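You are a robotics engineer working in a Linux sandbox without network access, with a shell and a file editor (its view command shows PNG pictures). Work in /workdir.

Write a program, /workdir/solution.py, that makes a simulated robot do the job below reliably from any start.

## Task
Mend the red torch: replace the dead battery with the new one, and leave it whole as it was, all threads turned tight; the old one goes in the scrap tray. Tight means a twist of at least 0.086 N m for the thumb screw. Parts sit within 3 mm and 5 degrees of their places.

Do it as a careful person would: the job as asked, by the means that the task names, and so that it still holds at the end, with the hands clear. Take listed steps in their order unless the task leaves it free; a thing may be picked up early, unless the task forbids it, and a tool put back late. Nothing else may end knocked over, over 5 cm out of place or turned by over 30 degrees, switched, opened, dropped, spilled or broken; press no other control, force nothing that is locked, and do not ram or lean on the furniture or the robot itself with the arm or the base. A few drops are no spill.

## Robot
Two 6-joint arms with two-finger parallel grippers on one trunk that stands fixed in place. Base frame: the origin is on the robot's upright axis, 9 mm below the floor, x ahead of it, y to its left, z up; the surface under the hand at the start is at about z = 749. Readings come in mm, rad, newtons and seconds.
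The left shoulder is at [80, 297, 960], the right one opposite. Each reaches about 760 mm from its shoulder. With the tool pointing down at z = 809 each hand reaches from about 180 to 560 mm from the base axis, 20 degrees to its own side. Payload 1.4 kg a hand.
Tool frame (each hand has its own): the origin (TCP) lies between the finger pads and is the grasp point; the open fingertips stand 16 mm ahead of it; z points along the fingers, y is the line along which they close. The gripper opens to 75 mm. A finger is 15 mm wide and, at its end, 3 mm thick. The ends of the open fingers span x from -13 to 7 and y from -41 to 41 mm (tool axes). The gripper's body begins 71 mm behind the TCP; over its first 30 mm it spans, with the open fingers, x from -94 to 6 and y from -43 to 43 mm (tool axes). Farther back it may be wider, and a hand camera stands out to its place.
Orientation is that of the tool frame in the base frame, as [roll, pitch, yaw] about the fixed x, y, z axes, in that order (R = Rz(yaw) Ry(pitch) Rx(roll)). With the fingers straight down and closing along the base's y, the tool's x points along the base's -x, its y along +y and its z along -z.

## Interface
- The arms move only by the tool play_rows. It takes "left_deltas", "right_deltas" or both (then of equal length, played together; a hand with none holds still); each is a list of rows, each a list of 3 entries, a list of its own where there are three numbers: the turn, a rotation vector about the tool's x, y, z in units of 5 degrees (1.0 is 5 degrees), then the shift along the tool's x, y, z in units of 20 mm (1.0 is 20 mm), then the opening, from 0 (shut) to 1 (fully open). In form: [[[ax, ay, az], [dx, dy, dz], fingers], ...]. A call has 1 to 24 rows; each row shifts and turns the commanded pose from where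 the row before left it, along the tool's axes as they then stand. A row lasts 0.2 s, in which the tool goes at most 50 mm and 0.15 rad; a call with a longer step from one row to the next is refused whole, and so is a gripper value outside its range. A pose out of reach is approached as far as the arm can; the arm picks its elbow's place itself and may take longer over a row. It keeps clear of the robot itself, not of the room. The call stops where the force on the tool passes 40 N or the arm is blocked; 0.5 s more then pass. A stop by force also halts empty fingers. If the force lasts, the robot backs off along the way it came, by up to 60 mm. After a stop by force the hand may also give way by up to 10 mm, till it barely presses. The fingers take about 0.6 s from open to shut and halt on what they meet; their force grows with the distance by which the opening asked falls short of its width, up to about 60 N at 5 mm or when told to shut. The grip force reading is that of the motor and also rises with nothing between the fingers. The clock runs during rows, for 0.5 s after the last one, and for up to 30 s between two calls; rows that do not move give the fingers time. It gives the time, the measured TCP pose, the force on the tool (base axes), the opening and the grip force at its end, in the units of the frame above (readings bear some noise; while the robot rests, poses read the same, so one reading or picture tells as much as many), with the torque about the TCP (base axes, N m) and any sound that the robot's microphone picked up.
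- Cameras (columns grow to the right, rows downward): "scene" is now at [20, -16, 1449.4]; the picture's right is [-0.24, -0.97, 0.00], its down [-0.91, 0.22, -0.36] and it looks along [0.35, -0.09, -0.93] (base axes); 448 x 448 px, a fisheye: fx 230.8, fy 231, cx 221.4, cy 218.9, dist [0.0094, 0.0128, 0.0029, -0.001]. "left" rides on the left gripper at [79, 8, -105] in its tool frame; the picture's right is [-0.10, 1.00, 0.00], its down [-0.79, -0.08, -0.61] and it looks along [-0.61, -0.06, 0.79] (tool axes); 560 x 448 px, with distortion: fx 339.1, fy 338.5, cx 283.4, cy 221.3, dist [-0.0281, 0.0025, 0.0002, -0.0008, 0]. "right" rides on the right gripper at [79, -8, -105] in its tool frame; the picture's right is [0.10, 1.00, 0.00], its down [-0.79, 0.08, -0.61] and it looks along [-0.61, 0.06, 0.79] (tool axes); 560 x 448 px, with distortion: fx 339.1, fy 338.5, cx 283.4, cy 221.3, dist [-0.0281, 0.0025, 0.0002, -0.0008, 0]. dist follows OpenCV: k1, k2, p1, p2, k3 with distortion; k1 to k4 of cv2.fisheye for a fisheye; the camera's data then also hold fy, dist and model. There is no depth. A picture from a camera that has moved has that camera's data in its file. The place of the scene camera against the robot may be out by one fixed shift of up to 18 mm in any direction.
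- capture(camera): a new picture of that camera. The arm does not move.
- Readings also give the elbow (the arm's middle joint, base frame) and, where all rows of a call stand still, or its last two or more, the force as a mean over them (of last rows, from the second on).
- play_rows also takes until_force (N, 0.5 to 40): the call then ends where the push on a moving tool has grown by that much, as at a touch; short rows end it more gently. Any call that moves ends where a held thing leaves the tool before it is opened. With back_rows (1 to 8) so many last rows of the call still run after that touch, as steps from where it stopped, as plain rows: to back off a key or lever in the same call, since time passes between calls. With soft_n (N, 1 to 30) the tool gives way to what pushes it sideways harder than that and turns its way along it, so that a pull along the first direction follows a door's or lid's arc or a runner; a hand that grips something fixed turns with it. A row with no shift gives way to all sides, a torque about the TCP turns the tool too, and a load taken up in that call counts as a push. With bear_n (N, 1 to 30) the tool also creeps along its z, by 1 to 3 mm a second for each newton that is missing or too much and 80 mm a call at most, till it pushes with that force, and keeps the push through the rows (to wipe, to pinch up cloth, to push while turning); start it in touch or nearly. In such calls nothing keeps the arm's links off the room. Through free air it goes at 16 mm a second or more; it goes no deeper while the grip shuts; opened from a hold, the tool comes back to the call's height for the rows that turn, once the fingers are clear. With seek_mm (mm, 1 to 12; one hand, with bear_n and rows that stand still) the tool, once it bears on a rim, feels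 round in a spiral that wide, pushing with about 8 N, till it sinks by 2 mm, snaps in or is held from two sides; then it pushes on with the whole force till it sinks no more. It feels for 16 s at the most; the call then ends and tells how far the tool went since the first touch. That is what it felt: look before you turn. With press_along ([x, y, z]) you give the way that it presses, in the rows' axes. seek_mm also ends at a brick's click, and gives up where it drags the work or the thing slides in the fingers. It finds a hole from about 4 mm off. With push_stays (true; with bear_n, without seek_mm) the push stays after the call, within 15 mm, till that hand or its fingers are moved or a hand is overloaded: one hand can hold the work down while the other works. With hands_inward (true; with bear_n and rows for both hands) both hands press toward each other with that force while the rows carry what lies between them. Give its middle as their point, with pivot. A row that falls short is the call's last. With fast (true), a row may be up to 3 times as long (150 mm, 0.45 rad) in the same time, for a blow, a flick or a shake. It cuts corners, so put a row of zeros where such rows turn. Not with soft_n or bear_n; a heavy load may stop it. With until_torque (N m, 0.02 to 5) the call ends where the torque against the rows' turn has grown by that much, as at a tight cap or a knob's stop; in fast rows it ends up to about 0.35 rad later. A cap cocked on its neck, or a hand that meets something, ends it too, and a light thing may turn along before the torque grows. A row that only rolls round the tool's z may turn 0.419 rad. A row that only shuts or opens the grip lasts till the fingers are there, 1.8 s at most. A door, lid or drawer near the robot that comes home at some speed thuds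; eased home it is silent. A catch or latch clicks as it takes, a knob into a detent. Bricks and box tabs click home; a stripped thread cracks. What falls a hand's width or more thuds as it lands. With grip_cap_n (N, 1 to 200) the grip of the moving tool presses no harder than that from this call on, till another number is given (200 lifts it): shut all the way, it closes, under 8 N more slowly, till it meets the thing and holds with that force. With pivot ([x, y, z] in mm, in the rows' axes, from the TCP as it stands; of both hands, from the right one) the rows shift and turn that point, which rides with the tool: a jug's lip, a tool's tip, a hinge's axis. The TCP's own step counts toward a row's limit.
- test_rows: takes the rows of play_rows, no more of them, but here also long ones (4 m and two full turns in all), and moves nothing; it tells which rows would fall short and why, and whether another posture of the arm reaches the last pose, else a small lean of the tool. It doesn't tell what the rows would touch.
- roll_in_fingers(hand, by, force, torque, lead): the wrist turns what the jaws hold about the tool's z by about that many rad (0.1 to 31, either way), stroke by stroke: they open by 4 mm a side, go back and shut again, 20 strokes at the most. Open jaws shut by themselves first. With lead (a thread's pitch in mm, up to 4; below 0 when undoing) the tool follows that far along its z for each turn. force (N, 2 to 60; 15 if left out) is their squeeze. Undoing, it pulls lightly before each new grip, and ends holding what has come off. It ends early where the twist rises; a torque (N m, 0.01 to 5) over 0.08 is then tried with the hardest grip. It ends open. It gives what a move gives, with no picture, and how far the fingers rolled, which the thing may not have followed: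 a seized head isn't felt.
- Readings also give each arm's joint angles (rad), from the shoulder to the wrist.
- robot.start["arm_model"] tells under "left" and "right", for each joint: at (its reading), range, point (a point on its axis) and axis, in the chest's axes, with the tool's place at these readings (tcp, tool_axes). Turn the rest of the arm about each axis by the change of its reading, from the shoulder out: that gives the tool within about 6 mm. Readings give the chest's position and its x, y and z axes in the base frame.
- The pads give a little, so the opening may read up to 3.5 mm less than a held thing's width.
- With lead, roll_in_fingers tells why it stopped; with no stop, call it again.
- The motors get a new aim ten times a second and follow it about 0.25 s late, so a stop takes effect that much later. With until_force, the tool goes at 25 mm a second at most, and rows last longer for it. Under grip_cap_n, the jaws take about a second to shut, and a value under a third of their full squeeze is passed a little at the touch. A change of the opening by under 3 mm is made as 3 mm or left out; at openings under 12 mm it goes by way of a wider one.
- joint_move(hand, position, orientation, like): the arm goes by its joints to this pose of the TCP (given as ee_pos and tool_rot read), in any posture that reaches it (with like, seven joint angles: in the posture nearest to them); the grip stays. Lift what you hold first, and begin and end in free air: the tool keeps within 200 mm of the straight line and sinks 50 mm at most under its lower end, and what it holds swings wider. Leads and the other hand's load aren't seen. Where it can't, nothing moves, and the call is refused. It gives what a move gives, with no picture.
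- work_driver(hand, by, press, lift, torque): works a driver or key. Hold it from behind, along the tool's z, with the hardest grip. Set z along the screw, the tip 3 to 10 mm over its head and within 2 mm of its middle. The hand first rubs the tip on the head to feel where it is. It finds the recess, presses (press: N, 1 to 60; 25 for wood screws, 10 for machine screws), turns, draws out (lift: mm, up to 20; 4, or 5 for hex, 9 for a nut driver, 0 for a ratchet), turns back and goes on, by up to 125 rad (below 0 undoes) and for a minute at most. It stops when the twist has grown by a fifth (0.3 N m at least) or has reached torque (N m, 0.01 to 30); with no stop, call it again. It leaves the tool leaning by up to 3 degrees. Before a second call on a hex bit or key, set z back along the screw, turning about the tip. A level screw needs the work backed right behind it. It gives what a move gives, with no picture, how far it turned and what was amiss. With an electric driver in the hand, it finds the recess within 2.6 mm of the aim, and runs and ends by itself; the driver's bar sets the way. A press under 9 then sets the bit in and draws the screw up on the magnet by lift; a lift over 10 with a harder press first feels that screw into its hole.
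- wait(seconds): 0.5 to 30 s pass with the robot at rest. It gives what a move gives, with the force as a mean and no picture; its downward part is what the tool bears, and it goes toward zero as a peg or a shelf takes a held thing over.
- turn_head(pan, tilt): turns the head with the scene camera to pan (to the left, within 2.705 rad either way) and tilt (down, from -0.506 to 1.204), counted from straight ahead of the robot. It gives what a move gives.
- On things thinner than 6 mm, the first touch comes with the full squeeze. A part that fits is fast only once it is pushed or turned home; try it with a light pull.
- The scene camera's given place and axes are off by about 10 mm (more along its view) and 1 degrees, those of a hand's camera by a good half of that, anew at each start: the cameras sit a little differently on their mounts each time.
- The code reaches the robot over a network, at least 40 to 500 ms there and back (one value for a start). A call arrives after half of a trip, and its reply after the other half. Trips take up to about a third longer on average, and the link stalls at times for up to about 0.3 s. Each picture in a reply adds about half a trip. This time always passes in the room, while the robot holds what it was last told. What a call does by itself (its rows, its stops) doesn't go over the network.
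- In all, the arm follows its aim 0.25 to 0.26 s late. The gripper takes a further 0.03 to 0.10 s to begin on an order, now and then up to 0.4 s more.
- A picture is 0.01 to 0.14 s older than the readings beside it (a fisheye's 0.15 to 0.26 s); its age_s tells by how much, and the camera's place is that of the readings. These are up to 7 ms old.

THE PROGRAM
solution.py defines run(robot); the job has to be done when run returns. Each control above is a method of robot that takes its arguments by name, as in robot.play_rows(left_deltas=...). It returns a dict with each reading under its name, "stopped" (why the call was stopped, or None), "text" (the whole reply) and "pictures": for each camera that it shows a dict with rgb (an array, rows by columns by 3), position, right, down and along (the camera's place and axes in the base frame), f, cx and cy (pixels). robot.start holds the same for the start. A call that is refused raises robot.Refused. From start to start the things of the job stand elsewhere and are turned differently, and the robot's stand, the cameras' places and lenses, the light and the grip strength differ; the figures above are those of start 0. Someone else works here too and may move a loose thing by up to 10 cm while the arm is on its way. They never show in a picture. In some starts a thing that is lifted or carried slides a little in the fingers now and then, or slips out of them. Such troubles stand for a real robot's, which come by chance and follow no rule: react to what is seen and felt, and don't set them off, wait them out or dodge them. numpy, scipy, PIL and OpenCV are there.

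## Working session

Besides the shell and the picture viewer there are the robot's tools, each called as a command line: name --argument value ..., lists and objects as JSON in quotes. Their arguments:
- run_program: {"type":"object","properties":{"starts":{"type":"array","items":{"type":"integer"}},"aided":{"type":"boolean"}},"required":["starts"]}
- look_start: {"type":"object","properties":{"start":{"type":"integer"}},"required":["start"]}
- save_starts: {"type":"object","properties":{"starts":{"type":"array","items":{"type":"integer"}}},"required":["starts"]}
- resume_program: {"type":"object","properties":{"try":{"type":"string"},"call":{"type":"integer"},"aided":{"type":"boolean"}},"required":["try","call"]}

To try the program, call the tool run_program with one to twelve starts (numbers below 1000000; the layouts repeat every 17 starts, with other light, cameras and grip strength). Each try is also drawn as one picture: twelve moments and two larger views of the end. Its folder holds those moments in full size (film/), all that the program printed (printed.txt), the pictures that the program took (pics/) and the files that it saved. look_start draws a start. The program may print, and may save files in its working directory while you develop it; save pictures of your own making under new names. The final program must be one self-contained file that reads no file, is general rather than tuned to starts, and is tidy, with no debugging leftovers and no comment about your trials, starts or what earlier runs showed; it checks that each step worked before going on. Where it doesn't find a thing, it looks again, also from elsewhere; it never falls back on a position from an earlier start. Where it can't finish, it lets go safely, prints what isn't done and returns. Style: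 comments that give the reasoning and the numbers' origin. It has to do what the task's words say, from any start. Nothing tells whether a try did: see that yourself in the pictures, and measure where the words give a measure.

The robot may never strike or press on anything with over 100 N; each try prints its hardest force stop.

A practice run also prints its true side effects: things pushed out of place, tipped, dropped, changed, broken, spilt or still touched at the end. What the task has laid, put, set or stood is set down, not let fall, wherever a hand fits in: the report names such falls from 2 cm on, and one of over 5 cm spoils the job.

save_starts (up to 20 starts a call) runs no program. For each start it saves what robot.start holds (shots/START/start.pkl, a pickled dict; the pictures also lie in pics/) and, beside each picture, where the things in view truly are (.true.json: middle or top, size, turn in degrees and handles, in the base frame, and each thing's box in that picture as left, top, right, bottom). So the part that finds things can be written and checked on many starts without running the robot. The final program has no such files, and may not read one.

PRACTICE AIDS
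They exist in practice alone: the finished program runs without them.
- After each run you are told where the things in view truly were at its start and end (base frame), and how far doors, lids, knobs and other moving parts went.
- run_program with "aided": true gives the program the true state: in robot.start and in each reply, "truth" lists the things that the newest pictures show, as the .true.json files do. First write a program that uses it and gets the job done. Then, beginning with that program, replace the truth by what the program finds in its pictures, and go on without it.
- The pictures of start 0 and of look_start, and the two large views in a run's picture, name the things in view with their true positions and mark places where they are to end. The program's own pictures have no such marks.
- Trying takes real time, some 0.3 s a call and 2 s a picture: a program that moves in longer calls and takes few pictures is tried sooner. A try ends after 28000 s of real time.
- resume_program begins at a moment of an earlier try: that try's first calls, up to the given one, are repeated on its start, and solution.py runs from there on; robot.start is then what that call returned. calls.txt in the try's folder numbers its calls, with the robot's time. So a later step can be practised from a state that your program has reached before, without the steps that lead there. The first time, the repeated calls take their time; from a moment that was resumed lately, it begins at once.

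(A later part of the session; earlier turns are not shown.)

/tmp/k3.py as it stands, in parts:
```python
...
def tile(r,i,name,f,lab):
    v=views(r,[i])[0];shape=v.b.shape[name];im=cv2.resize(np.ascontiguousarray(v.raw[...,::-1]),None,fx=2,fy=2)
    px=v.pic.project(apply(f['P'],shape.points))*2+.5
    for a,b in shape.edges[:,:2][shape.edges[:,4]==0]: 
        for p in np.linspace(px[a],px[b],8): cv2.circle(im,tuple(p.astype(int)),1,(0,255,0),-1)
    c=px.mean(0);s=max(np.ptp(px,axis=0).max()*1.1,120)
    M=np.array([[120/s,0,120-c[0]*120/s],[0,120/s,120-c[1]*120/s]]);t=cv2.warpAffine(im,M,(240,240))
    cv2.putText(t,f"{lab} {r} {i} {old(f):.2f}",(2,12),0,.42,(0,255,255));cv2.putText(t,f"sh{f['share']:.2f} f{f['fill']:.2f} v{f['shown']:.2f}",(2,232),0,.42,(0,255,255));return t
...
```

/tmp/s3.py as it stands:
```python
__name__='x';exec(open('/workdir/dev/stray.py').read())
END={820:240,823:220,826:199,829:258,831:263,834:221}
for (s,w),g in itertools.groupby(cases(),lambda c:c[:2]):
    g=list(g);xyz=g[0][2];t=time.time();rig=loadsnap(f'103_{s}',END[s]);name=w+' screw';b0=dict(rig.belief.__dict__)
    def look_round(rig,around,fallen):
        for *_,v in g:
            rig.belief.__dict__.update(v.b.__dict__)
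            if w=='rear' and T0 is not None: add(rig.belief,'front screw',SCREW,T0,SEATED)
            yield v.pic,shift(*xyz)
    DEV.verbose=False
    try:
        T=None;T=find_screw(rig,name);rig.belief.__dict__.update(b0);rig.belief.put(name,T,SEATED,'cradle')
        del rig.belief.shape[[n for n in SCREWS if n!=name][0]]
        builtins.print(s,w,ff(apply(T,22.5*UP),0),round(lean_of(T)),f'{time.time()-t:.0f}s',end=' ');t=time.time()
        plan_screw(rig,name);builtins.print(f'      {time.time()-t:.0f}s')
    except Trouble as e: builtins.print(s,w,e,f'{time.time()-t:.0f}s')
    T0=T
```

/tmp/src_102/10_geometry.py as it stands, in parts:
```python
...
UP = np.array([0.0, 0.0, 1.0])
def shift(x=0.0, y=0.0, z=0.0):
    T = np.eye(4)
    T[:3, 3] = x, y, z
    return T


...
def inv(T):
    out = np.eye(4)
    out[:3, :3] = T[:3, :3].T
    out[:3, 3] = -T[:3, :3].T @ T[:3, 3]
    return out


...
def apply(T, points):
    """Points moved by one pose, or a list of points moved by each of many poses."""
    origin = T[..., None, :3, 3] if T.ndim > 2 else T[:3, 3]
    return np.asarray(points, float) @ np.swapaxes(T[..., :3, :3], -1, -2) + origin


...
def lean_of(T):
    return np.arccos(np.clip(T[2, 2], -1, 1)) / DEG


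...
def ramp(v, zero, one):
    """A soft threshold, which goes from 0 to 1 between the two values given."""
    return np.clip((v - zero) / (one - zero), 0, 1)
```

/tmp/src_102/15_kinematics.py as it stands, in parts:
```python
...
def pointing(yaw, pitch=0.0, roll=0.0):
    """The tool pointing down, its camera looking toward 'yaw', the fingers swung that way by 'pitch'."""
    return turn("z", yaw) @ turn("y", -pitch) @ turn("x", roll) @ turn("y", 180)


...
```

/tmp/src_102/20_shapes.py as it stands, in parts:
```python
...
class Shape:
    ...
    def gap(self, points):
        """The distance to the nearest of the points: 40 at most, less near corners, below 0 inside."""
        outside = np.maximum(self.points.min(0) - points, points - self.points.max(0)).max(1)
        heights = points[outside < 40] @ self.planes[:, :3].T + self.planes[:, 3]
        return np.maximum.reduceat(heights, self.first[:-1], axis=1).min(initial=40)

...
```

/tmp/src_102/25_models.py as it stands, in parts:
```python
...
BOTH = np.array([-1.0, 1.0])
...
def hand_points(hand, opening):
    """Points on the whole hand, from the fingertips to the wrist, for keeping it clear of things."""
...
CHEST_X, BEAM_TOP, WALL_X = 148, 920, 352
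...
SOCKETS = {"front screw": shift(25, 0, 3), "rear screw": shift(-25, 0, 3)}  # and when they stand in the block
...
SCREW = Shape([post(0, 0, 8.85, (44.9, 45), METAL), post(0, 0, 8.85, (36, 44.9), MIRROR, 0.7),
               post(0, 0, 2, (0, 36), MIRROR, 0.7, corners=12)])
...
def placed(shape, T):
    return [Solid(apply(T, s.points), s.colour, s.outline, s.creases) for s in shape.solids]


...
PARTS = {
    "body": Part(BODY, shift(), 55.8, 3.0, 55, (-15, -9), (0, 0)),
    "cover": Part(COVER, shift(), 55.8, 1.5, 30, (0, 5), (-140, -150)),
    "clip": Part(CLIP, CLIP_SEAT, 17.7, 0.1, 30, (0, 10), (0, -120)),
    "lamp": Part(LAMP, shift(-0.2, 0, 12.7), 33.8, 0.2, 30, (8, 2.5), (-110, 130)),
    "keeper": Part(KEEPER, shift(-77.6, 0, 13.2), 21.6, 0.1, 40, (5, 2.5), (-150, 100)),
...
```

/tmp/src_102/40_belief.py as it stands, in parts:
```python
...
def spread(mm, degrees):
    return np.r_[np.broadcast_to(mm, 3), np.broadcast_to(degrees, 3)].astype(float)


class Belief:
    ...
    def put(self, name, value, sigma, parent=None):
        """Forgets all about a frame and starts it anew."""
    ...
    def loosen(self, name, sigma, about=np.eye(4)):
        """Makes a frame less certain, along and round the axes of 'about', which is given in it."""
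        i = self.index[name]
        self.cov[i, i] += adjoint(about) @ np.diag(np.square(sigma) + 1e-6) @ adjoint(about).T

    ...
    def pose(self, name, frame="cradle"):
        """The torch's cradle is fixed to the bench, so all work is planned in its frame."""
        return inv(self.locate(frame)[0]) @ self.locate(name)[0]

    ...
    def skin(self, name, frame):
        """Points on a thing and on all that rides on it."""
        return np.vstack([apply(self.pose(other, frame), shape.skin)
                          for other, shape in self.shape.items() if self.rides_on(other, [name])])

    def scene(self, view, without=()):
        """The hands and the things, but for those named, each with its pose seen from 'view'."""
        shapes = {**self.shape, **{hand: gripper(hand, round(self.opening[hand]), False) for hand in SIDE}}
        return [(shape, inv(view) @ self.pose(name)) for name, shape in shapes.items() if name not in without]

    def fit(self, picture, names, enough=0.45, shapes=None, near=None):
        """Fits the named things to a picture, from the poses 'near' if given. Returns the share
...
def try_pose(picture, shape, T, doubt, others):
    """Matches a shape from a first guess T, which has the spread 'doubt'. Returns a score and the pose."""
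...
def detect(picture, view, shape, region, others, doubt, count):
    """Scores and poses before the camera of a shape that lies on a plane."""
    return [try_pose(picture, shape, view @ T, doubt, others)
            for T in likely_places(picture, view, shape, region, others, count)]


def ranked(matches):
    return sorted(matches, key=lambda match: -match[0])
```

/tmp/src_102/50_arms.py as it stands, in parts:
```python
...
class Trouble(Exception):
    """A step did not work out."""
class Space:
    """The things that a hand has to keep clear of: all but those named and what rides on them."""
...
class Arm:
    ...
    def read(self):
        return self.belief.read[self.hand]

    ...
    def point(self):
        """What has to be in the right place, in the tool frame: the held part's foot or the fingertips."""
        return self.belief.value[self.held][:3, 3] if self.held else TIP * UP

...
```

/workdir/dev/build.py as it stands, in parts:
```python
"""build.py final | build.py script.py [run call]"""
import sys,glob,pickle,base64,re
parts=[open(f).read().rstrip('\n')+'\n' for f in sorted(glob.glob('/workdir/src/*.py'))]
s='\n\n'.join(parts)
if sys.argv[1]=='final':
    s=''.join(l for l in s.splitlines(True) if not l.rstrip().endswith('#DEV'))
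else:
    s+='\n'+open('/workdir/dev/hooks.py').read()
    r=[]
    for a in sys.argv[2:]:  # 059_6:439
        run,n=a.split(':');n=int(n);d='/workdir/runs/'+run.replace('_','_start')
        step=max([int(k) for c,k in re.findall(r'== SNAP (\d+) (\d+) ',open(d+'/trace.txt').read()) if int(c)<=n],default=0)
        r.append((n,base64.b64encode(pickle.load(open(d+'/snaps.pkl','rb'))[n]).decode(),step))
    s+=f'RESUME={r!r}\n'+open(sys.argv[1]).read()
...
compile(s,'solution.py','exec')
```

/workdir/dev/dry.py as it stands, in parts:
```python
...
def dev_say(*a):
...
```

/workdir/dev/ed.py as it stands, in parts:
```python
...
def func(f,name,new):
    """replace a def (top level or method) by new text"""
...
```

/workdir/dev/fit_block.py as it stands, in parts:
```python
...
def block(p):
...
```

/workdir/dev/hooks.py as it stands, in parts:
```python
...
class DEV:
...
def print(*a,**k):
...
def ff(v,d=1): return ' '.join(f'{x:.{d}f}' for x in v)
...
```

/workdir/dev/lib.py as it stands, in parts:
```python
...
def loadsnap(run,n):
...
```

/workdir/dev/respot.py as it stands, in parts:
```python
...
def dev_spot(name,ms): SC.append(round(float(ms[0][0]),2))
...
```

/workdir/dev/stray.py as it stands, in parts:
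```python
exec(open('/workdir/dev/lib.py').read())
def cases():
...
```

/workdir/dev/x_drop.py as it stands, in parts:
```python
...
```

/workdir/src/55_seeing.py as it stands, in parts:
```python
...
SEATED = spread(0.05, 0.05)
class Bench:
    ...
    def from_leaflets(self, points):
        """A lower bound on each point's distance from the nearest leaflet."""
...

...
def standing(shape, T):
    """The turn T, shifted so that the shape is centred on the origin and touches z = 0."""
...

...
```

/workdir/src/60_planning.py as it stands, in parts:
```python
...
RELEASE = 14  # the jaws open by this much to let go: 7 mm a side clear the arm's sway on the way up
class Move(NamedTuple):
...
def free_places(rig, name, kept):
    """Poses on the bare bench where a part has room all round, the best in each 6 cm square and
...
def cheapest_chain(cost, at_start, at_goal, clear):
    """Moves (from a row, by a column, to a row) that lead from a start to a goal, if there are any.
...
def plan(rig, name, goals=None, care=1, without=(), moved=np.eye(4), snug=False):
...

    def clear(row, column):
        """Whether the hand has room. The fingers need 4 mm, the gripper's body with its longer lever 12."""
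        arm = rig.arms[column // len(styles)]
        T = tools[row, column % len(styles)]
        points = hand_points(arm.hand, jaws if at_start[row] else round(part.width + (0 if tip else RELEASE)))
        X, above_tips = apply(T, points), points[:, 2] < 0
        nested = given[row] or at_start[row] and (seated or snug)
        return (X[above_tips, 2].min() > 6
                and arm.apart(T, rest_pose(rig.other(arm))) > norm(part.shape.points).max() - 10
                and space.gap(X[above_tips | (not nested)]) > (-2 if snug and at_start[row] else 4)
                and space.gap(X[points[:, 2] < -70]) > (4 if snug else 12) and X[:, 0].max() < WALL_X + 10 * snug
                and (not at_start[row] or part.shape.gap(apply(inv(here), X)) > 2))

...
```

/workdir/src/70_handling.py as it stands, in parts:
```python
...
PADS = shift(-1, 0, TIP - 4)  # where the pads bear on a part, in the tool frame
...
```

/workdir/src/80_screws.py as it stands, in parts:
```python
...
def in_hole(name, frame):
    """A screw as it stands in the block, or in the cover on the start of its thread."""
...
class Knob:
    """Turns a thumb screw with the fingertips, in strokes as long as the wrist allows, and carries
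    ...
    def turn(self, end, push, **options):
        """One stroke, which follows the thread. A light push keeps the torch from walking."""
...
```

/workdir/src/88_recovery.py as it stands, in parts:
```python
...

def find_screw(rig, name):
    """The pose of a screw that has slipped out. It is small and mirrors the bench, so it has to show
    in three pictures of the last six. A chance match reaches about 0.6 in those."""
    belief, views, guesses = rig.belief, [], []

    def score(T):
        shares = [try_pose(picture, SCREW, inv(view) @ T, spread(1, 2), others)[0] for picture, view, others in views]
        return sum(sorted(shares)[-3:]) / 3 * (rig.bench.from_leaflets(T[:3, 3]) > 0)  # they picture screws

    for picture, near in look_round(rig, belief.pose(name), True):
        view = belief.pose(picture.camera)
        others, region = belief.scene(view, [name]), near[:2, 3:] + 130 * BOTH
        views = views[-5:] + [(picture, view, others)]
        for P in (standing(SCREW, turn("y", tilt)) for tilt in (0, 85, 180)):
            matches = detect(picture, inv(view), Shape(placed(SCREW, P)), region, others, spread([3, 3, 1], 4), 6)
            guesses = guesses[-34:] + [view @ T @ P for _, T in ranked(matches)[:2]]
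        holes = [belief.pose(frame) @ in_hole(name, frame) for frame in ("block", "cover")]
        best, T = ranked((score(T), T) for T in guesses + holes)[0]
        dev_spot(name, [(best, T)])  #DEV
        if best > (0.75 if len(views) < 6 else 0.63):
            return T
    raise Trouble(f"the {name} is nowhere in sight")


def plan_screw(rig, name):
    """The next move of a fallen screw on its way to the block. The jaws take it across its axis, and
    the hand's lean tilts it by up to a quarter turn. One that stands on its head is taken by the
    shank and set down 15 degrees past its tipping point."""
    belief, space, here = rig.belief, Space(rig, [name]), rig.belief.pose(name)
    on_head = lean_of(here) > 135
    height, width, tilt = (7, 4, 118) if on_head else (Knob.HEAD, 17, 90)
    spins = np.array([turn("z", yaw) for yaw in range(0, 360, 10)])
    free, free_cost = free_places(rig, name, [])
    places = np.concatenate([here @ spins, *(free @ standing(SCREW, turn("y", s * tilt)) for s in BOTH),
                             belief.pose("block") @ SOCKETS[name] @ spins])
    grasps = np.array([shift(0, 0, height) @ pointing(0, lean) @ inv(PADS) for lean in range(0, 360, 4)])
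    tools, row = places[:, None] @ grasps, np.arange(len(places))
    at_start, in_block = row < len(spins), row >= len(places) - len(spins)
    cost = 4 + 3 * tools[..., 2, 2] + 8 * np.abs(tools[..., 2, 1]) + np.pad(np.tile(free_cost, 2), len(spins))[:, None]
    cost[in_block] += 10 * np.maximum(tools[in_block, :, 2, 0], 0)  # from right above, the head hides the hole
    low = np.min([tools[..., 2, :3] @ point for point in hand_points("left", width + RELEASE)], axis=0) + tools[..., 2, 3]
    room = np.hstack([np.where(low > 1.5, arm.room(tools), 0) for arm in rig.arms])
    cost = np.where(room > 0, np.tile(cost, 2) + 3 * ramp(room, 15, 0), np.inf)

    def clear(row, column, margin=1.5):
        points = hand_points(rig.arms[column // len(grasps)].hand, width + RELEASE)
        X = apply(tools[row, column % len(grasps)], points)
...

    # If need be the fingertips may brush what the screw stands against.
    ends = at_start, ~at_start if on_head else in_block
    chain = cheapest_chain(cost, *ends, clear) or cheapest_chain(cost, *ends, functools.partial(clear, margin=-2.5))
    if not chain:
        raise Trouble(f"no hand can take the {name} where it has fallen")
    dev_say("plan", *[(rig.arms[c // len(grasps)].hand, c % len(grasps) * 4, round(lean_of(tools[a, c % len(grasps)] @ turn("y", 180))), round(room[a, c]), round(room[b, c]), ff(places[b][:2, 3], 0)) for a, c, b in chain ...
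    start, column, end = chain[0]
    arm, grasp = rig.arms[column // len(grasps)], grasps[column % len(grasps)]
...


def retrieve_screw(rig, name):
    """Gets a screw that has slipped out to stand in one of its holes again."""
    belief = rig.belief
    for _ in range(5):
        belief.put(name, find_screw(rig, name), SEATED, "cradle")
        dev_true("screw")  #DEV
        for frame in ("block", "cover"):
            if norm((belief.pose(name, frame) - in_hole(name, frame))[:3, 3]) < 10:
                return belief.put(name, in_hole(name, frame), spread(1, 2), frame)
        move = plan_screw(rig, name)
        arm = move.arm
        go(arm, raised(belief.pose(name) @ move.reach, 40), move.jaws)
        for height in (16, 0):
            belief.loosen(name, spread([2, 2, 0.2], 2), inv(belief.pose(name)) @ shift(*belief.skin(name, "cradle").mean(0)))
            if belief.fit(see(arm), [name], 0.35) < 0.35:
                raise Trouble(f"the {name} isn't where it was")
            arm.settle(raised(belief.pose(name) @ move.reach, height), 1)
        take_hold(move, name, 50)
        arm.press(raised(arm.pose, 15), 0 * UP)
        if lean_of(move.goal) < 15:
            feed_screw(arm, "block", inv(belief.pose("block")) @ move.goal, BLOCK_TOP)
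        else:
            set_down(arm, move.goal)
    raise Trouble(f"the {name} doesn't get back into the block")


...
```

View /tmp/a.png

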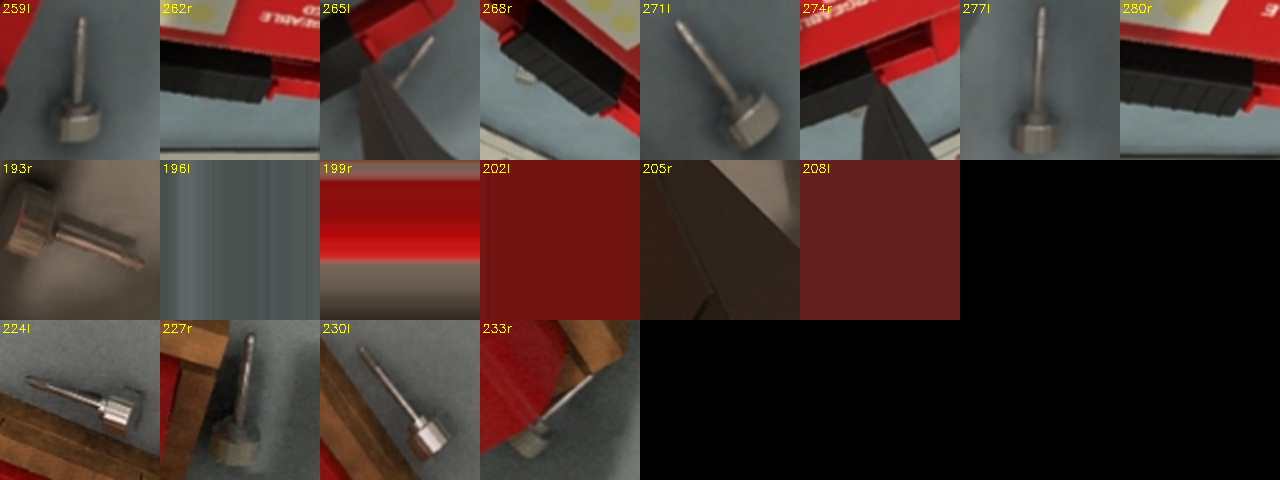

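```bash
cd /workdir && PYTHONPATH=. python3 - <<'E'
from dev.ed import *
func('88','find_screw','''def find_screw(rig, name):
    """The pose of a screw that has slipped out. It is small and mirrors the bench, so it has to show
    in three pictures. Among many, a chance match reaches about 0.6, and more at a leaflet's foot."""
    belief, views, best = rig.belief, [], []

    def score(T):
        shares = [try_pose(picture, SCREW, inv(view) @ T, spread(1, 2), others)[0] for picture, view, others in views]
        return sum(sorted(shares)[-3:]) / 3 * (rig.bench.from_leaflets(apply(T, SCREW.points)).max() > 25)

    for picture, near in look_round(rig, belief.pose(name), True):
        view = belief.pose(picture.camera)
        others, region = belief.scene(view, [name]), near[:2, 3:] + 130 * BOTH
        views.append((picture, view, others))
        guesses = [T for _, T in best] + [belief.pose(frame) @ in_hole(name, frame) for frame in ("block", "cover")]
        for P in (standing(SCREW, turn("y", tilt)) for tilt in (0, 85, 180)):
            matches = detect(picture, inv(view), Shape(placed(SCREW, P)), region, others, spread([3, 3, 1], 4), 8)
            guesses += [view @ T @ P for _, T in ranked(matches)[:3]]
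        best = ranked((score(T), T) for T in guesses)[:6]
        dev_spot(name, best[:1])  #DEV
        if best[0][0] > (0.75 if len(views) < 6 else 0.63):
            return best[0][1]
    raise Trouble(f"the {name} is nowhere in sight")
''')
func('88','plan_screw','''def plan_screw(rig, name):
    """The next move of a fallen screw on its way to the block. The jaws take it across its axis, by
    the head or else by the shank, and the hand's lean tilts it by up to a quarter turn. One that
    stands on its head is first set down 15 degrees past its tipping point."""
    belief, space, here = rig.belief, Space(rig, [name]), rig.belief.pose(name)
    on_head = lean_of(here) > 135
    spins = np.array([turn("z", yaw) for yaw in range(0, 360, 10)])
    free, free_cost = free_places(rig, name, [])
    on_side = [free @ standing(SCREW, turn("y", tilt)) for tilt in (118 if on_head else 90) * BOTH]
    places = np.concatenate([here @ spins, *on_side, belief.pose("block") @ SOCKETS[name] @ spins])
    spots = [(7, 4)] if on_head else [(Knob.HEAD, 17), (22, 4)]  # height over the tip, and width there
    styles = list(itertools.product(rig.arms, spots, range(0, 360, 4)))
    grasps = np.array([shift(0, 0, height) @ pointing(0, lean) @ inv(PADS) for _, (height, _), lean in styles])
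    tools, row = places[:, None] @ grasps, np.arange(len(places))
    at_start, in_block = row < len(spins), row >= len(places) - len(spins)
    # Upright fingers and level jaws are best. To a camera right above it, the head hides the socket.
    cost = 4 + 3 * tools[..., 2, 2] + 8 * np.abs(tools[..., 2, 1]) + np.pad(np.tile(free_cost, 2), len(spins))[:, None]
    cost[in_block] += 10 * np.maximum(tools[in_block, :, 2, 0], 0)
    for column, (arm, (height, width), _) in enumerate(styles):
        points = hand_points(arm.hand, width + RELEASE)
        usable = (tools[:, column, 2, :3] @ points.T).min(1) + tools[:, column, 2, 3] > 1.5
        if height != Knob.HEAD:
            usable &= ~in_block & (grasps[column, 2, 2] > -0.1)  # the fingers keep off the head
        room = arm.room(tools[:, column])
        cost[:, column] += np.where(usable & (room > -8), 5 * ramp(room, 15, -8), np.inf)

    def clear(row, column, margin=1.5):
        arm, (_, width), _ = styles[column]
        points = hand_points(arm.hand, width + RELEASE)
        X = apply(tools[row, column], points)
        return space.gap(X) > margin and space.gap(X[points[:, 2] < -30]) > 6 and X[:, 0].max() < WALL_X

    # If need be the fingertips may brush what the screw lies against.
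    ends = at_start, ~at_start & ~in_block if on_head else in_block
    chain = cheapest_chain(cost, *ends, clear) or cheapest_chain(cost, *ends, functools.partial(clear, margin=-2.5))
    if not chain:
        raise Trouble(f"no hand can take the {name} where it has fallen")
    dev_say("plan", *[(styles[c][0].hand, styles[c][1][0], styles[c][2], round(lean_of(tools[a, c] @ turn("y", 180))), round(styles[c][0].room(tools[a, c])), round(styles[c][0].room(tools[b, c])), ff(places[b][:2, 3], 0)) for a, c, b in chain])  #DEV
    start, column, end = chain[0]
    (arm, (_, width), _), grasp = styles[column], grasps[column]
    return Move(arm, spins[start] @ grasp, grasp, places[end], PARTS[name]._replace(width=width), width + RELEASE)
''')
sub('88','''            belief.loosen(name, spread([2, 2, 0.2], 2), inv(belief.pose(name)) @ shift(*belief.skin(name, "cradle").mean(0)))
''','''            middle = inv(belief.pose(name)) @ shift(*belief.skin(name, "cradle").mean(0))
            belief.loosen(name, spread([2, 2, 0.2], 2), middle)
''')
E
cat > /tmp/s6.py <<'E'
exec(open('/workdir/dev/lib.py').read())
for run,a,z,w in (('104_825',254,306,'front'),('104_821',167,208,'rear'),('104_828',219,249,'rear'),('104_832',272,361,'front')):
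    rig=loadsnap(run,a);name=w+' screw';P=rig.belief.pose(name);t=time.time();n=0
    def look_round(rig,around,fallen):
        global n
        for v in views(run,range(a,z+1))[:16]:
            rig.belief.__dict__.update(v.b.__dict__);rig.belief.fit(v.pic,['cradle','block','body','cover','clip']);n+=1
            yield v.pic,P
    DEV.verbose=False
    try:
        T=find_screw(rig,name);rig.belief.put(name,T,SEATED,'cradle')
        builtins.print(run,w,n,ff(apply(T,22.5*UP),0),round(lean_of(T)),f'{time.time()-t:.0f}s',end=' ');t=time.time()
        plan_screw(rig,name);builtins.print(f'      {time.time()-t:.0f}s')
    except Trouble as e: builtins.print(run,w,e,f'{time.time()-t:.0f}s')
E
export OMP_NUM_THREADS=1; python3 /tmp/s6.py > /tmp/o6 2>&1 & python3 /tmp/s3.py 2>&1 | grep -v "^   "; wait; cat /tmp/o6
```

```text
820 front -102 132 8 88 5s    > plan ('left', 41, 88, 0, 33, 42, '-116 -74') ('left', 41, 52, 38, 15, 24, '-184 95')
820 rear -147 25 23 178 6s    > plan ('left', 7, 152, 26, 16, 15, '-201 36')
823 front -184 95 25 0 6s    > plan ('left', 41, 0, 0, 35, 19, '-184 95')
823 rear -139 42 23 179 6s    > plan ('left', 7, 152, 27, 17, 17, '-41 -90')
826 front -184 95 25 0 6s    > plan ('left', 41, 0, 0, 16, 16, '-184 95')
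826 rear the rear screw is nowhere in sight 8s
829 front -100 52 23 174 7s    > plan ('left', 7, 164, 10, 23, 20, '-195 45')
829 rear -167 -27 7 89 16s    > plan ('left', 41, 88, 1, 24, 40, '-122 -90') ('right', 41, 52, 38, 29, 40, '-234 95')
831 front the front screw is nowhere in sight 17s
831 rear -173 49 7 90 15s    > plan ('left', 22, 100, 10, 33, 31, '-182 -64') ('right', 41, 52, 38, 26, 39, '-234 95')
834 front -109 61 22 1 6s    > plan ('left', 41, 0, 1, 19, 44, '-184 95')
834 rear -189 58 8 85 14s    > plan ('left', 22, 88, 3, 27, 38, '-76 -74') ('left', 41, 52, 38, 16, 19, '-234 95')
104_825 front 7 -66 110 7 88 22s    > plan ('left', 41, 88, 0, 17, 44, '-102 -90') ('right', 41, 52, 38, 35, 17, '-184 95')
      2s
104_821 rear 6 -208 15 8 83 18s    > plan ('left', 41, 280, 11, -6, 31, '0 -68') ('left', 41, 304, 34, 15, 17, '-234 95')
      2s
104_828 rear 4 -140 -5 8 83 12s 104_828 rear no hand can take the rear screw where it has fallen 3s
104_832 front the front screw is nowhere in sight 66s
```

```bash
cd /workdir && PYTHONPATH=. python3 - <<'E'
from dev.ed import *
sub('88','def plan_screw(rig, name):','def plan_screw(rig, name, snug=False):')
sub('88','''15 degrees past its tipping point."""''','''15 degrees past its tipping point. With 'snug' the
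    fingertips may brush the bench and what the screw lies against."""''')
sub('88','''    on_head = lean_of(here) > 135
''','''    on_head = lean_of(here) > 135
    play, margin = (9, -2.5) if snug else (RELEASE, 1.5)
''')
sub('88','''        points = hand_points(arm.hand, width + RELEASE)
        usable = (tools[:, column, 2, :3] @ points.T).min(1) + tools[:, column, 2, 3] > 1.5
        if height != Knob.HEAD:
''','''        points = hand_points(arm.hand, width + play)
        lowest = (tools[:, column, 2, :3] @ points.T).min(1) + tools[:, column, 2, 3]
        usable = lowest > np.where(at_start, max(margin, 0), 1.5)
        if height != Knob.HEAD:
            cost[:, column] += 1
''')
sub('88','''    def clear(row, column, margin=1.5):
        arm, (_, width), _ = styles[column]
        points = hand_points(arm.hand, width + RELEASE)
        X = apply(tools[row, column], points)
        return space.gap(X) > margin and space.gap(X[points[:, 2] < -30]) > 6 and X[:, 0].max() < WALL_X

    # If need be the fingertips may brush what the screw lies against.
    ends = at_start, ~at_start & ~in_block if on_head else in_block
    chain = cheapest_chain(cost, *ends, clear) or cheapest_chain(cost, *ends, functools.partial(clear, margin=-2.5))
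    if not chain:
        raise Trouble(f"no hand can take the {name} where it has fallen")
''','''    def clear(row, column):
        arm, (_, width), _ = styles[column]
        points = hand_points(arm.hand, width + play)
        X = apply(tools[row, column], points)
        return min(space.gap(X), space.gap(X[points[:, 2] < -30]) - 5) > margin and X[:, 0].max() < WALL_X

    chain = cheapest_chain(cost, at_start, ~at_start & ~in_block if on_head else in_block, clear)
    if not chain and snug:
        raise Trouble(f"no hand can take the {name} where it has fallen")
    if not chain:
        return plan_screw(rig, name, True)
''')
sub('88','_replace(width=width), width + RELEASE)','_replace(width=width), width + play)')
sub('88','cost[in_block] += 10 *','cost[in_block] += 20 *')
E
export OMP_NUM_THREADS=1; sed -i "s/,('104_832',272,361,'front')//" /tmp/s6.py; python3 /tmp/s6.py > /tmp/o6 2>&1 & python3 /tmp/s3.py 2>&1 | grep "^829\|^83. rear"; wait; cat /tmp/o6;  python3 dev/build.py dev/x_drop.py 104_828:219 104_821:167 104_825:254 103_820:240 103_829:258 103_834:221 103_823:220
```

```text
829 front -100 52 23 174 7s    > plan ('left', 7, 160, 14, 17, 20, '-195 45')
829 rear -167 -27 7 89 14s    > plan ('left', 41, 88, 1, 24, 40, '-122 -84') ('right', 41, 52, 38, 29, 40, '-234 95')
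831 rear -173 49 7 90 12s    > plan ('left', 22, 100, 10, 33, 31, '-182 -64') ('right', 41, 52, 38, 26, 39, '-234 95')
834 rear -189 58 8 85 11s    > plan ('left', 41, 96, 11, 27, 35, '-76 -74') ('left', 41, 52, 38, 16, 19, '-234 95')
104_825 front 7 -66 110 7 88 22s    > plan ('left', 41, 88, 0, 17, 44, '-102 -90') ('right', 41, 56, 34, 33, 20, '-184 95')
      2s
104_821 rear 6 -208 15 8 83 18s    > plan ('left', 41, 280, 11, -6, 31, '0 -68') ('left', 41, 304, 34, 15, 17, '-234 95')
      2s
104_828 rear 4 -140 -5 8 83 12s    > plan ('left', 41, 84, 9, 32, 25, '-186 52') ('left', 41, 52, 38, 34, 20, '-234 95')
      4s
```

```bash
cd /workdir && ls && wc -l src/*.py && cat dev/x_drop.py && cat dev/fall.sh && ls runs | tail -12
```

```text
dev
old
pics
runs
shots
solution.py
src
start0
   119 src/10_geometry.py
    67 src/15_kinematics.py
   107 src/20_shapes.py
   157 src/25_models.py
   308 src/30_pictures.py
   196 src/40_belief.py
   310 src/50_arms.py
   269 src/55_seeing.py
   194 src/60_planning.py
   275 src/70_handling.py
   182 src/80_screws.py
   150 src/85_opening.py
   145 src/87_closing.py
   202 src/88_recovery.py
    71 src/90_job.py
  2752 total
def drop(rig,name,rng):
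    b=rig.belief
    knob=Knob(rig,name);arm=knob.arm
    knob.grip(knob.span("block").mean(),50);arm.press(raised(arm.pose,42),0*UP)
    spin=turn("z",knob.span('cover').mean()+180-yaw_of(inv(b.value[name])))
    f=Fitting(arm,'cover',knob.seat('cover')@spin)
    way=line(raised(arm.pose,25),f.tool(COVER_TOP+27),20,7)
    k=int(rng.integers(2,len(way)))
    with contextlib.suppress(Trouble):
        arm.drive([(T,0*UP,None if i<k else 40) for i,T in enumerate([raised(arm.pose,25)]+way[:k+1])])
    arm.grip(40)
    free_hands(rig)
    print('dropped',name,ff(b.pose(name)[:3,3]))
def main(rig,b,L,R):
    if DEV.n: return attempt(rig,'recover',recover,remedy=free_hands)
    work(rig,STEPS[:3]);rng=np.random.default_rng(int(rig.readings['clock']*100))
    for name in ['rear screw','front screw']*2:
        drop(rig,name,rng);dev_snap('3 dropped')
        attempt(rig,'recover',recover,remedy=free_hands)
#!/bin/bash
# short account of the screw retrievals in a run
for d in runs/$1_start${2:-*}; do echo "== $d"; sed -n '/^dropped\|resumed/,$p' $d/trace.txt | grep "dropped .*screw\|spot\|true thumb\|> plan\|> depth\|Trying" | awk '/spot/{s=$0;n++;next} {if(s)print s" x"n;s="";n=0;print}' | grep -v "true thumb screw -\(18\|23\)[0-9.]* 9[0-9.]* 2[67]" | sed 's/np.int64//g;s/ *true thumb screw/  true/;s/ screw//;s/^ *//;s/ yaw -*[0-9]*//' | tr -d "'()" | awk '!a[$0]++' | head -${3:-14} | cut -c1-110; done
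102_start813
102_start814
103_start820
103_start823
103_start826
103_start829
103_start831
103_start834
104_start821
104_start825
104_start828
104_start832
```

```bash
cd /workdir && cat src/88_*.py src/90_*.py
```

```text
# ---------------------------------------------------------------------------------------------
# When something has gone wrong
# ---------------------------------------------------------------------------------------------

def carrier(name):
    return "cover" if name in (*SCREWS, "clip") else "body"


def empty_hand(arm):
    """Leaves a held part where it is if that is its seat, or else sets it down at a safe place."""
    rig, belief, name = arm.rig, arm.belief, arm.held
    if name == "body":
        let_go(arm, "cradle", spread(2, 2))
    elif norm(off_seat(belief, name)[:3]) < 8:
        let_go(arm, carrier(name), spread(1, 1))
    elif name in SCREWS and name not in rig.lost:
        Knob(rig, name).insert("block", BLOCK_TOP)
    else:
        belief.load[arm.hand] = PARTS[name].weight
        arm.press(raised(arm.pose, 15), 0 * UP)
        watch(arm)
        set_down(arm, place_nearby(arm))


def set_right(rig, name):
    """Gets a fallen part to lie flat on the bench, a quarter turn at a time."""
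    for _ in range(5):
        if lies_flat(rig.belief.pose(name)) or name == "dead battery" and in_tray(rig.belief, name):
            return
        rig.lost.add(name)  # if no hand can take it as it seems to lie, the next try looks at it anew
        move = fetch(rig, name)
        rig.lost.remove(name)
        set_down(move.arm, move.goal)
        dev_true(name.split()[0])  #DEV
    raise Trouble(f"the {name} doesn't lie flat")


def find_screw(rig, name):
    """The pose of a screw that has slipped out. It is small and mirrors the bench, so it has to show
    in three pictures. Among many, a chance match reaches about 0.6, and more at a leaflet's foot."""
    belief, views, best = rig.belief, [], []

    def score(T):
        shares = [try_pose(picture, SCREW, inv(view) @ T, spread(1, 2), others)[0] for picture, view, others in views]
        return sum(sorted(shares)[-3:]) / 3 * (rig.bench.from_leaflets(apply(T, SCREW.points)).max() > 25)

    for picture, near in look_round(rig, belief.pose(name), True):
        view = belief.pose(picture.camera)
        others, region = belief.scene(view, [name]), near[:2, 3:] + 130 * BOTH
        views.append((picture, view, others))
        guesses = [T for _, T in best] + [belief.pose(frame) @ in_hole(name, frame) for frame in ("block", "cover")]
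        for P in (standing(SCREW, turn("y", tilt)) for tilt in (0, 85, 180)):
            matches = detect(picture, inv(view), Shape(placed(SCREW, P)), region, others, spread([3, 3, 1], 4), 8)
            guesses += [view @ T @ P for _, T in ranked(matches)[:3]]
        best = ranked((score(T), T) for T in guesses)[:6]
        dev_spot(name, best[:1])  #DEV
        if best[0][0] > (0.75 if len(views) < 6 else 0.63):
            return best[0][1]
    raise Trouble(f"the {name} is nowhere in sight")


def plan_screw(rig, name, snug=False):
    """The next move of a fallen screw on its way to the block. The jaws take it across its axis, by
    the head or else by the shank, and the hand's lean tilts it by up to a quarter turn. One that
    stands on its head is first set down 15 degrees past its tipping point. With 'snug' the
    fingertips may brush the bench and what the screw lies against."""
    belief, space, here = rig.belief, Space(rig, [name]), rig.belief.pose(name)
    on_head = lean_of(here) > 135
    play, margin = (9, -2.5) if snug else (RELEASE, 1.5)
    spins = np.array([turn("z", yaw) for yaw in range(0, 360, 10)])
    free, free_cost = free_places(rig, name, [])
    on_side = [free @ standing(SCREW, turn("y", tilt)) for tilt in (118 if on_head else 90) * BOTH]
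    places = np.concatenate([here @ spins, *on_side, belief.pose("block") @ SOCKETS[name] @ spins])
    spots = [(7, 4)] if on_head else [(Knob.HEAD, 17), (22, 4)]  # height over the tip, and width there
    styles = list(itertools.product(rig.arms, spots, range(0, 360, 4)))
    grasps = np.array([shift(0, 0, height) @ pointing(0, lean) @ inv(PADS) for _, (height, _), lean in styles])
    tools, row = places[:, None] @ grasps, np.arange(len(places))
    at_start, in_block = row < len(spins), row >= len(places) - len(spins)
    # Upright fingers and level jaws are best. To a camera right above it, the head hides the socket.
    cost = 4 + 3 * tools[..., 2, 2] + 8 * np.abs(tools[..., 2, 1]) + np.pad(np.tile(free_cost, 2), len(spins))[:, None]
    cost[in_block] += 20 * np.maximum(tools[in_block, :, 2, 0], 0)
    for column, (arm, (height, width), _) in enumerate(styles):
        points = hand_points(arm.hand, width + play)
        lowest = (tools[:, column, 2, :3] @ points.T).min(1) + tools[:, column, 2, 3]
        usable = lowest > np.where(at_start, max(margin, 0), 1.5)
        if height != Knob.HEAD:
            cost[:, column] += 1
            usable &= ~in_block & (grasps[column, 2, 2] > -0.1)  # the fingers keep off the head
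        room = arm.room(tools[:, column])
        cost[:, column] += np.where(usable & (room > -8), 5 * ramp(room, 15, -8), np.inf)

    def clear(row, column):
        arm, (_, width), _ = styles[column]
        points = hand_points(arm.hand, width + play)
        X = apply(tools[row, column], points)
        return min(space.gap(X), space.gap(X[points[:, 2] < -30]) - 5) > margin and X[:, 0].max() < WALL_X

    chain = cheapest_chain(cost, at_start, ~at_start & ~in_block if on_head else in_block, clear)
    if not chain and snug:
        raise Trouble(f"no hand can take the {name} where it has fallen")
    if not chain:
        return plan_screw(rig, name, True)
    dev_say("plan", *[(styles[c][0].hand, styles[c][1][0], styles[c][2], round(lean_of(tools[a, c] @ turn("y", 180))), round(styles[c][0].room(tools[a, c])), round(styles[c][0].room(tools[b, c])), ff(places[b][:2, 3], 0)) for a, c, b in chain])  #DEV
    start, column, end = chain[0]
    (arm, (_, width), _), grasp = styles[column], grasps[column]
    return Move(arm, spins[start] @ grasp, grasp, places[end], PARTS[name]._replace(width=width), width + play)


def retrieve_screw(rig, name):
    """Gets a screw that has slipped out to stand in one of its holes again."""
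    belief = rig.belief
    for _ in range(5):
        belief.put(name, find_screw(rig, name), SEATED, "cradle")
        dev_true("screw")  #DEV
        for frame in ("block", "cover"):
            if norm((belief.pose(name, frame) - in_hole(name, frame))[:3, 3]) < 10:
                return belief.put(name, in_hole(name, frame), spread(1, 2), frame)
        move = plan_screw(rig, name)
        arm = move.arm
        go(arm, raised(belief.pose(name) @ move.reach, 40), move.jaws)
        for height in (16, 0):
            middle = inv(belief.pose(name)) @ shift(*belief.skin(name, "cradle").mean(0))
            belief.loosen(name, spread([2, 2, 0.2], 2), middle)
            if belief.fit(see(arm), [name], 0.35) < 0.35:
                raise Trouble(f"the {name} isn't where it was")
            arm.settle(raised(belief.pose(name) @ move.reach, height), 1)
        take_hold(move, name, 50)
        arm.press(raised(arm.pose, 15), 0 * UP)
        if lean_of(move.goal) < 15:
            feed_screw(arm, "block", inv(belief.pose("block")) @ move.goal, BLOCK_TOP)
        else:
            set_down(arm, move.goal)
    raise Trouble(f"the {name} doesn't get back into the block")


def reseat_torch(rig, within):
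    """Puts the torch back in its cradle if it has slid forward by more than 'within'."""
    belief, arm, part = rig.belief, rig.left, PARTS["body"]
    waist = (part.grip[0], 0, part.grip[1])
    for _ in range(3):
        slid = belief.pose("body")[0, 3]
        dev_say("slid", slid)  #DEV
        if slid < within:
            return
        go(arm, raised(over(arm, waist), 60), FULL_OPENING)
        see(arm)
        arm.settle(raised(over(arm, waist), 40), 2)
        T = over(arm, waist)
        arm.settle(T, 1.5)
        grasp = inv(belief.pose("body")) @ T
        take_hold(Move(arm, grasp, grasp, None, part, FULL_OPENING), "body")
        fitting, lift = Fitting(arm, "cradle", shift(0, 0, SPLIT)), 16 if slid > 20 else 4
        for T in (raised(T, lift), fitting.tool(lift, 3), fitting.tool(2, 3)):
            arm.press(T, 0 * UP)
        arm.press(fitting.tool(2), np.array([-3.0, 0, 0]))
        arm.press(fitting.tool(-4), np.array([-2.0, 0, 0]))
        let_go(arm, "cradle", spread(2, 2))
        see(arm, True)
        jolted(belief)
    raise Trouble("the torch doesn't go back into its cradle")


def free_hands(rig):
    """Sets down what the hands hold, notes what they have lost, and lifts them off the work."""
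    belief = rig.belief
    for arm in rig.arms:
        if arm.held and holding(arm):
            empty_hand(arm)
        elif arm.held:
            rig.lost.add(arm.held)
            belief.attach(arm.held, "cradle", LYING)
            arm.held, belief.load[arm.hand] = None, 0.0
        if "body" in belief.shape and arm.pose[2, 3] < 130:
            arm.grip(max(arm.jaws, min(arm.opening + 8, FULL_OPENING)))
            arm.move(raised(arm.pose, 50))
        arm.relax()


def recover(rig):
    """Gets to a state from which a step can begin anew: the hands empty, the torch in its cradle,
    and each loose part found and the right way up."""
    belief = rig.belief
    free_hands(rig)
    for name in sorted(rig.lost):
        if name == "body":
            see(rig.left, True)
        elif name in SCREWS:
            retrieve_screw(rig, name)
        else:
            find(rig, name, PARTS[name].shape, belief.pose(name), True)
            if norm(off_seat(belief, name)) < 8:  # it has dropped in, and may stick there
                belief.attach(name, carrier(name), spread(1, 1))
        dev_true(name.split()[0], "body")  #DEV
        rig.lost.remove(name)
    if "body" in belief.shape:
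        # A torch that has to be put back first is rid of all that has fallen onto it.
        slid = belief.pose("body")[0, 3] > 8
        for name in PARTS:
            loose = name != "body" and belief.parent.get(name) == "cradle"
            if loose and (slid or as_it_lies(name, belief.pose(name))[2]):
                set_right(rig, name)
        reseat_torch(rig, 8)
# ---------------------------------------------------------------------------------------------
# The job
# ---------------------------------------------------------------------------------------------

def prepare(rig):
    belief = rig.belief
    if "body" not in belief.shape:
        find_torch(rig)
    survey(rig)
    if belief.sigma("block", "cradle")[:2].max() > 1:  # no picture has shown its edges
        find(rig, "block", BLOCK, belief.pose("block"))
    # Both are sought first on the lens's side of the cradle; the block takes up the other side.
    for name, shape, around in (("tray", TRAY, shift(190, -60, 0)), ("new battery", BATTERY, shift(170, 60, 0))):
        if name not in belief.shape:
            find(rig, name, shape, around)


STEPS = [
    ("find the torch, the tray and the new battery", prepare),
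    *((f"take the {name} out", remove_screw, name) for name in SCREWS),
    ("lift the cover off", put_aside, "cover", unseat_cover),
    ("take the side lamp out", put_aside, "lamp", unseat_lamp),
    ("take the battery's keeper off", put_aside, "keeper", unseat_keeper),
    ("put the dead battery in the scrap tray", scrap, "dead battery"),
    ("fit the new battery", fit_battery, "new battery"),
    ("snap the keeper on", fit_keeper, "keeper"),
    ("put the side lamp back", lay_in, "lamp", unseat_lamp, PEG),
    ("put the cover back", lay_in, "cover", unseat_cover, 13),
    ("snap the handle's clip on", fit_clip, "clip"),
    *((f"put the {name} back", fit_screw, name) for name in SCREWS),
    *((f"tighten the {name}", tighten_screw, name) for name in SCREWS),
    ("leave the torch in its cradle as it lay", reseat_torch, 1.5),
]


def withdraw(rig):
    free_hands(rig)
    if "body" in rig.belief.shape:
        for arm in rig.arms:
            rest(arm)


def attempt(rig, what, step, *arguments, remedy=recover):
    """Tries a step up to eight times. A fit that breaks down on a poor picture counts as a failed try."""
    for tries in range(8):
        try:
            if tries:
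                remedy(rig)
            step(rig, *arguments)
            return True
        except (Trouble, ValueError, cv2.error) as trouble:
            print(f"Trying to {what}: {trouble}.")
            dev_trouble(trouble, tries)  #DEV
    return False


def work(rig, steps):
    """Does the steps in their order. Returns those that are left undone."""
    for k, step in enumerate(steps):
        if not attempt(rig, *step):
            return [what for what, *_ in steps[k:]]
        dev_step(step[0])  #DEV
    return []


def run(robot):
    rig = Rig(robot)
    undone = work(rig, STEPS)
    if not attempt(rig, "take the hands away", withdraw, remedy=free_hands):
        undone.append("take the hands away")
    print(f"Not done: {'; '.join(undone)}." if undone else "The torch is mended.")
```

resume_program --try "104_start828" --call 219 --aided true

```text
start 828: the program ran to its end; ended at 743 s after 192 calls; force stops 0; side effects: none; picture: runs/105_start828/film.png
truly, at the start (base frame, mm): new battery middle [689.0, -47.0, 755.0], turned 102.0 degrees; case cover middle [491.0, 65.0, 800.0], turned -46.0 degrees; grip clip middle [500.0, 124.0, 784.0], turned -46.0 degrees; thumb screw middle [410.0, 128.0, 799.0], turned -46.0 degrees; thumb screw middle [509.0, 26.0, 799.0], turned -46.0 degrees; scrap tray top [528.0, -173.0, 744.0], turned -46.0 degrees; torch body middle [491.0, 65.0, 777.0], turned -46.0 degrees; brown mailer right inner wall middle [156.0, 276.0, 742.0], turned to -0.0 degrees (shut 90.0, open 0.0); scrap tray middle [528.0, -173.0, 753.0], turned -46.0 degrees; brown mailer right lid wing middle [212.0, 454.0, 742.0], turned to 0.0 degrees (shut 90.0, open 0.0)
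truly, at the end (base frame, mm): new battery middle [689.0, -47.0, 755.0], turned 102.0 degrees; case cover middle [491.0, 65.0, 800.0], turned -45.0 degrees; grip clip middle [500.0, 124.0, 784.0], turned -46.0 degrees; thumb screw middle [386.0, 288.0, 767.0], turned 148.0 degrees; thumb screw middle [422.0, 253.0, 767.0], turned 5.0 degrees; scrap tray top [528.0, -173.0, 744.0], turned -46.0 degrees; brown mailer right inner wall middle [156.0, 276.0, 742.0], turned to -0.0 degrees (shut 90.0, open 0.0); brown mailer right lid wing middle [212.0, 454.0, 742.0], turned to 0.0 degrees (shut 90.0, open 0.0); torch body middle [491.0, 65.0, 777.0], turned -46.0 degrees; brown mailer lid middle [146.0, 523.0, 742.0], turned to -0.0 degrees (shut 90.0, open 0.0); brown mailer back wall middle [87.0, 466.0, 742.0], turned to -0.0 degrees (shut 90.0, open 0.0); brown mailer tuck flap middle [201.0, 577.0, 742.0], turned to -0.0 degrees (shut 90.0, open 0.0); scrap tray middle [528.0, -173.0, 753.0], turned -46.0 degrees; brown mailer left lid wing middle [79.0, 591.0, 742.0], turned to 0.0 degrees (shut 90.0, open 0.0); leaflet middle [328.0, 720.0, 873.0], turned -46.0 degrees; leaflet middle [797.0, 205.0, 873.0], turned -45.0 degrees
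truly, parts that move: brown mailer right inner wall turns from 90 (shut) to 0 (open) degrees: -0 at the start, -0 to -0 on the way, -0 at the end; brown mailer right lid wing turns from 90 (shut) to 0 (open) degrees: 0 at the start, 0 to 0 on the way, 0 at the end; brown mailer tuck flap turns from 90 (shut) to 0 (open) degrees: -0 at the start, -0 to -0 on the way, -0 at the end; brown mailer lid turns from 90 (shut) to 0 (open) degrees: -0 at the start, -0 to -0 on the way, -0 at the end; brown mailer back wall turns from 90 (shut) to 0 (open) degrees: -0 at the start, -0 to -0 on the way, -0 at the end; brown mailer left lid wing turns from 90 (shut) to 0 (open) degrees: 0 at the start, 0 to 0 on the way, 0 at the end; brown mailer left back ear turns from 90 (shut) to 0 (open) degrees: 0 at the start, 0 to 0 on the way, 0 at the end; brown mailer left outer wall turns from 90 (shut) to 0 (open) degrees: -0 at the start, -0 to -0 on the way, -0 at the end
252 the jaws didn't get hold of the rear screw
330 the rear screw isn't where it was
```

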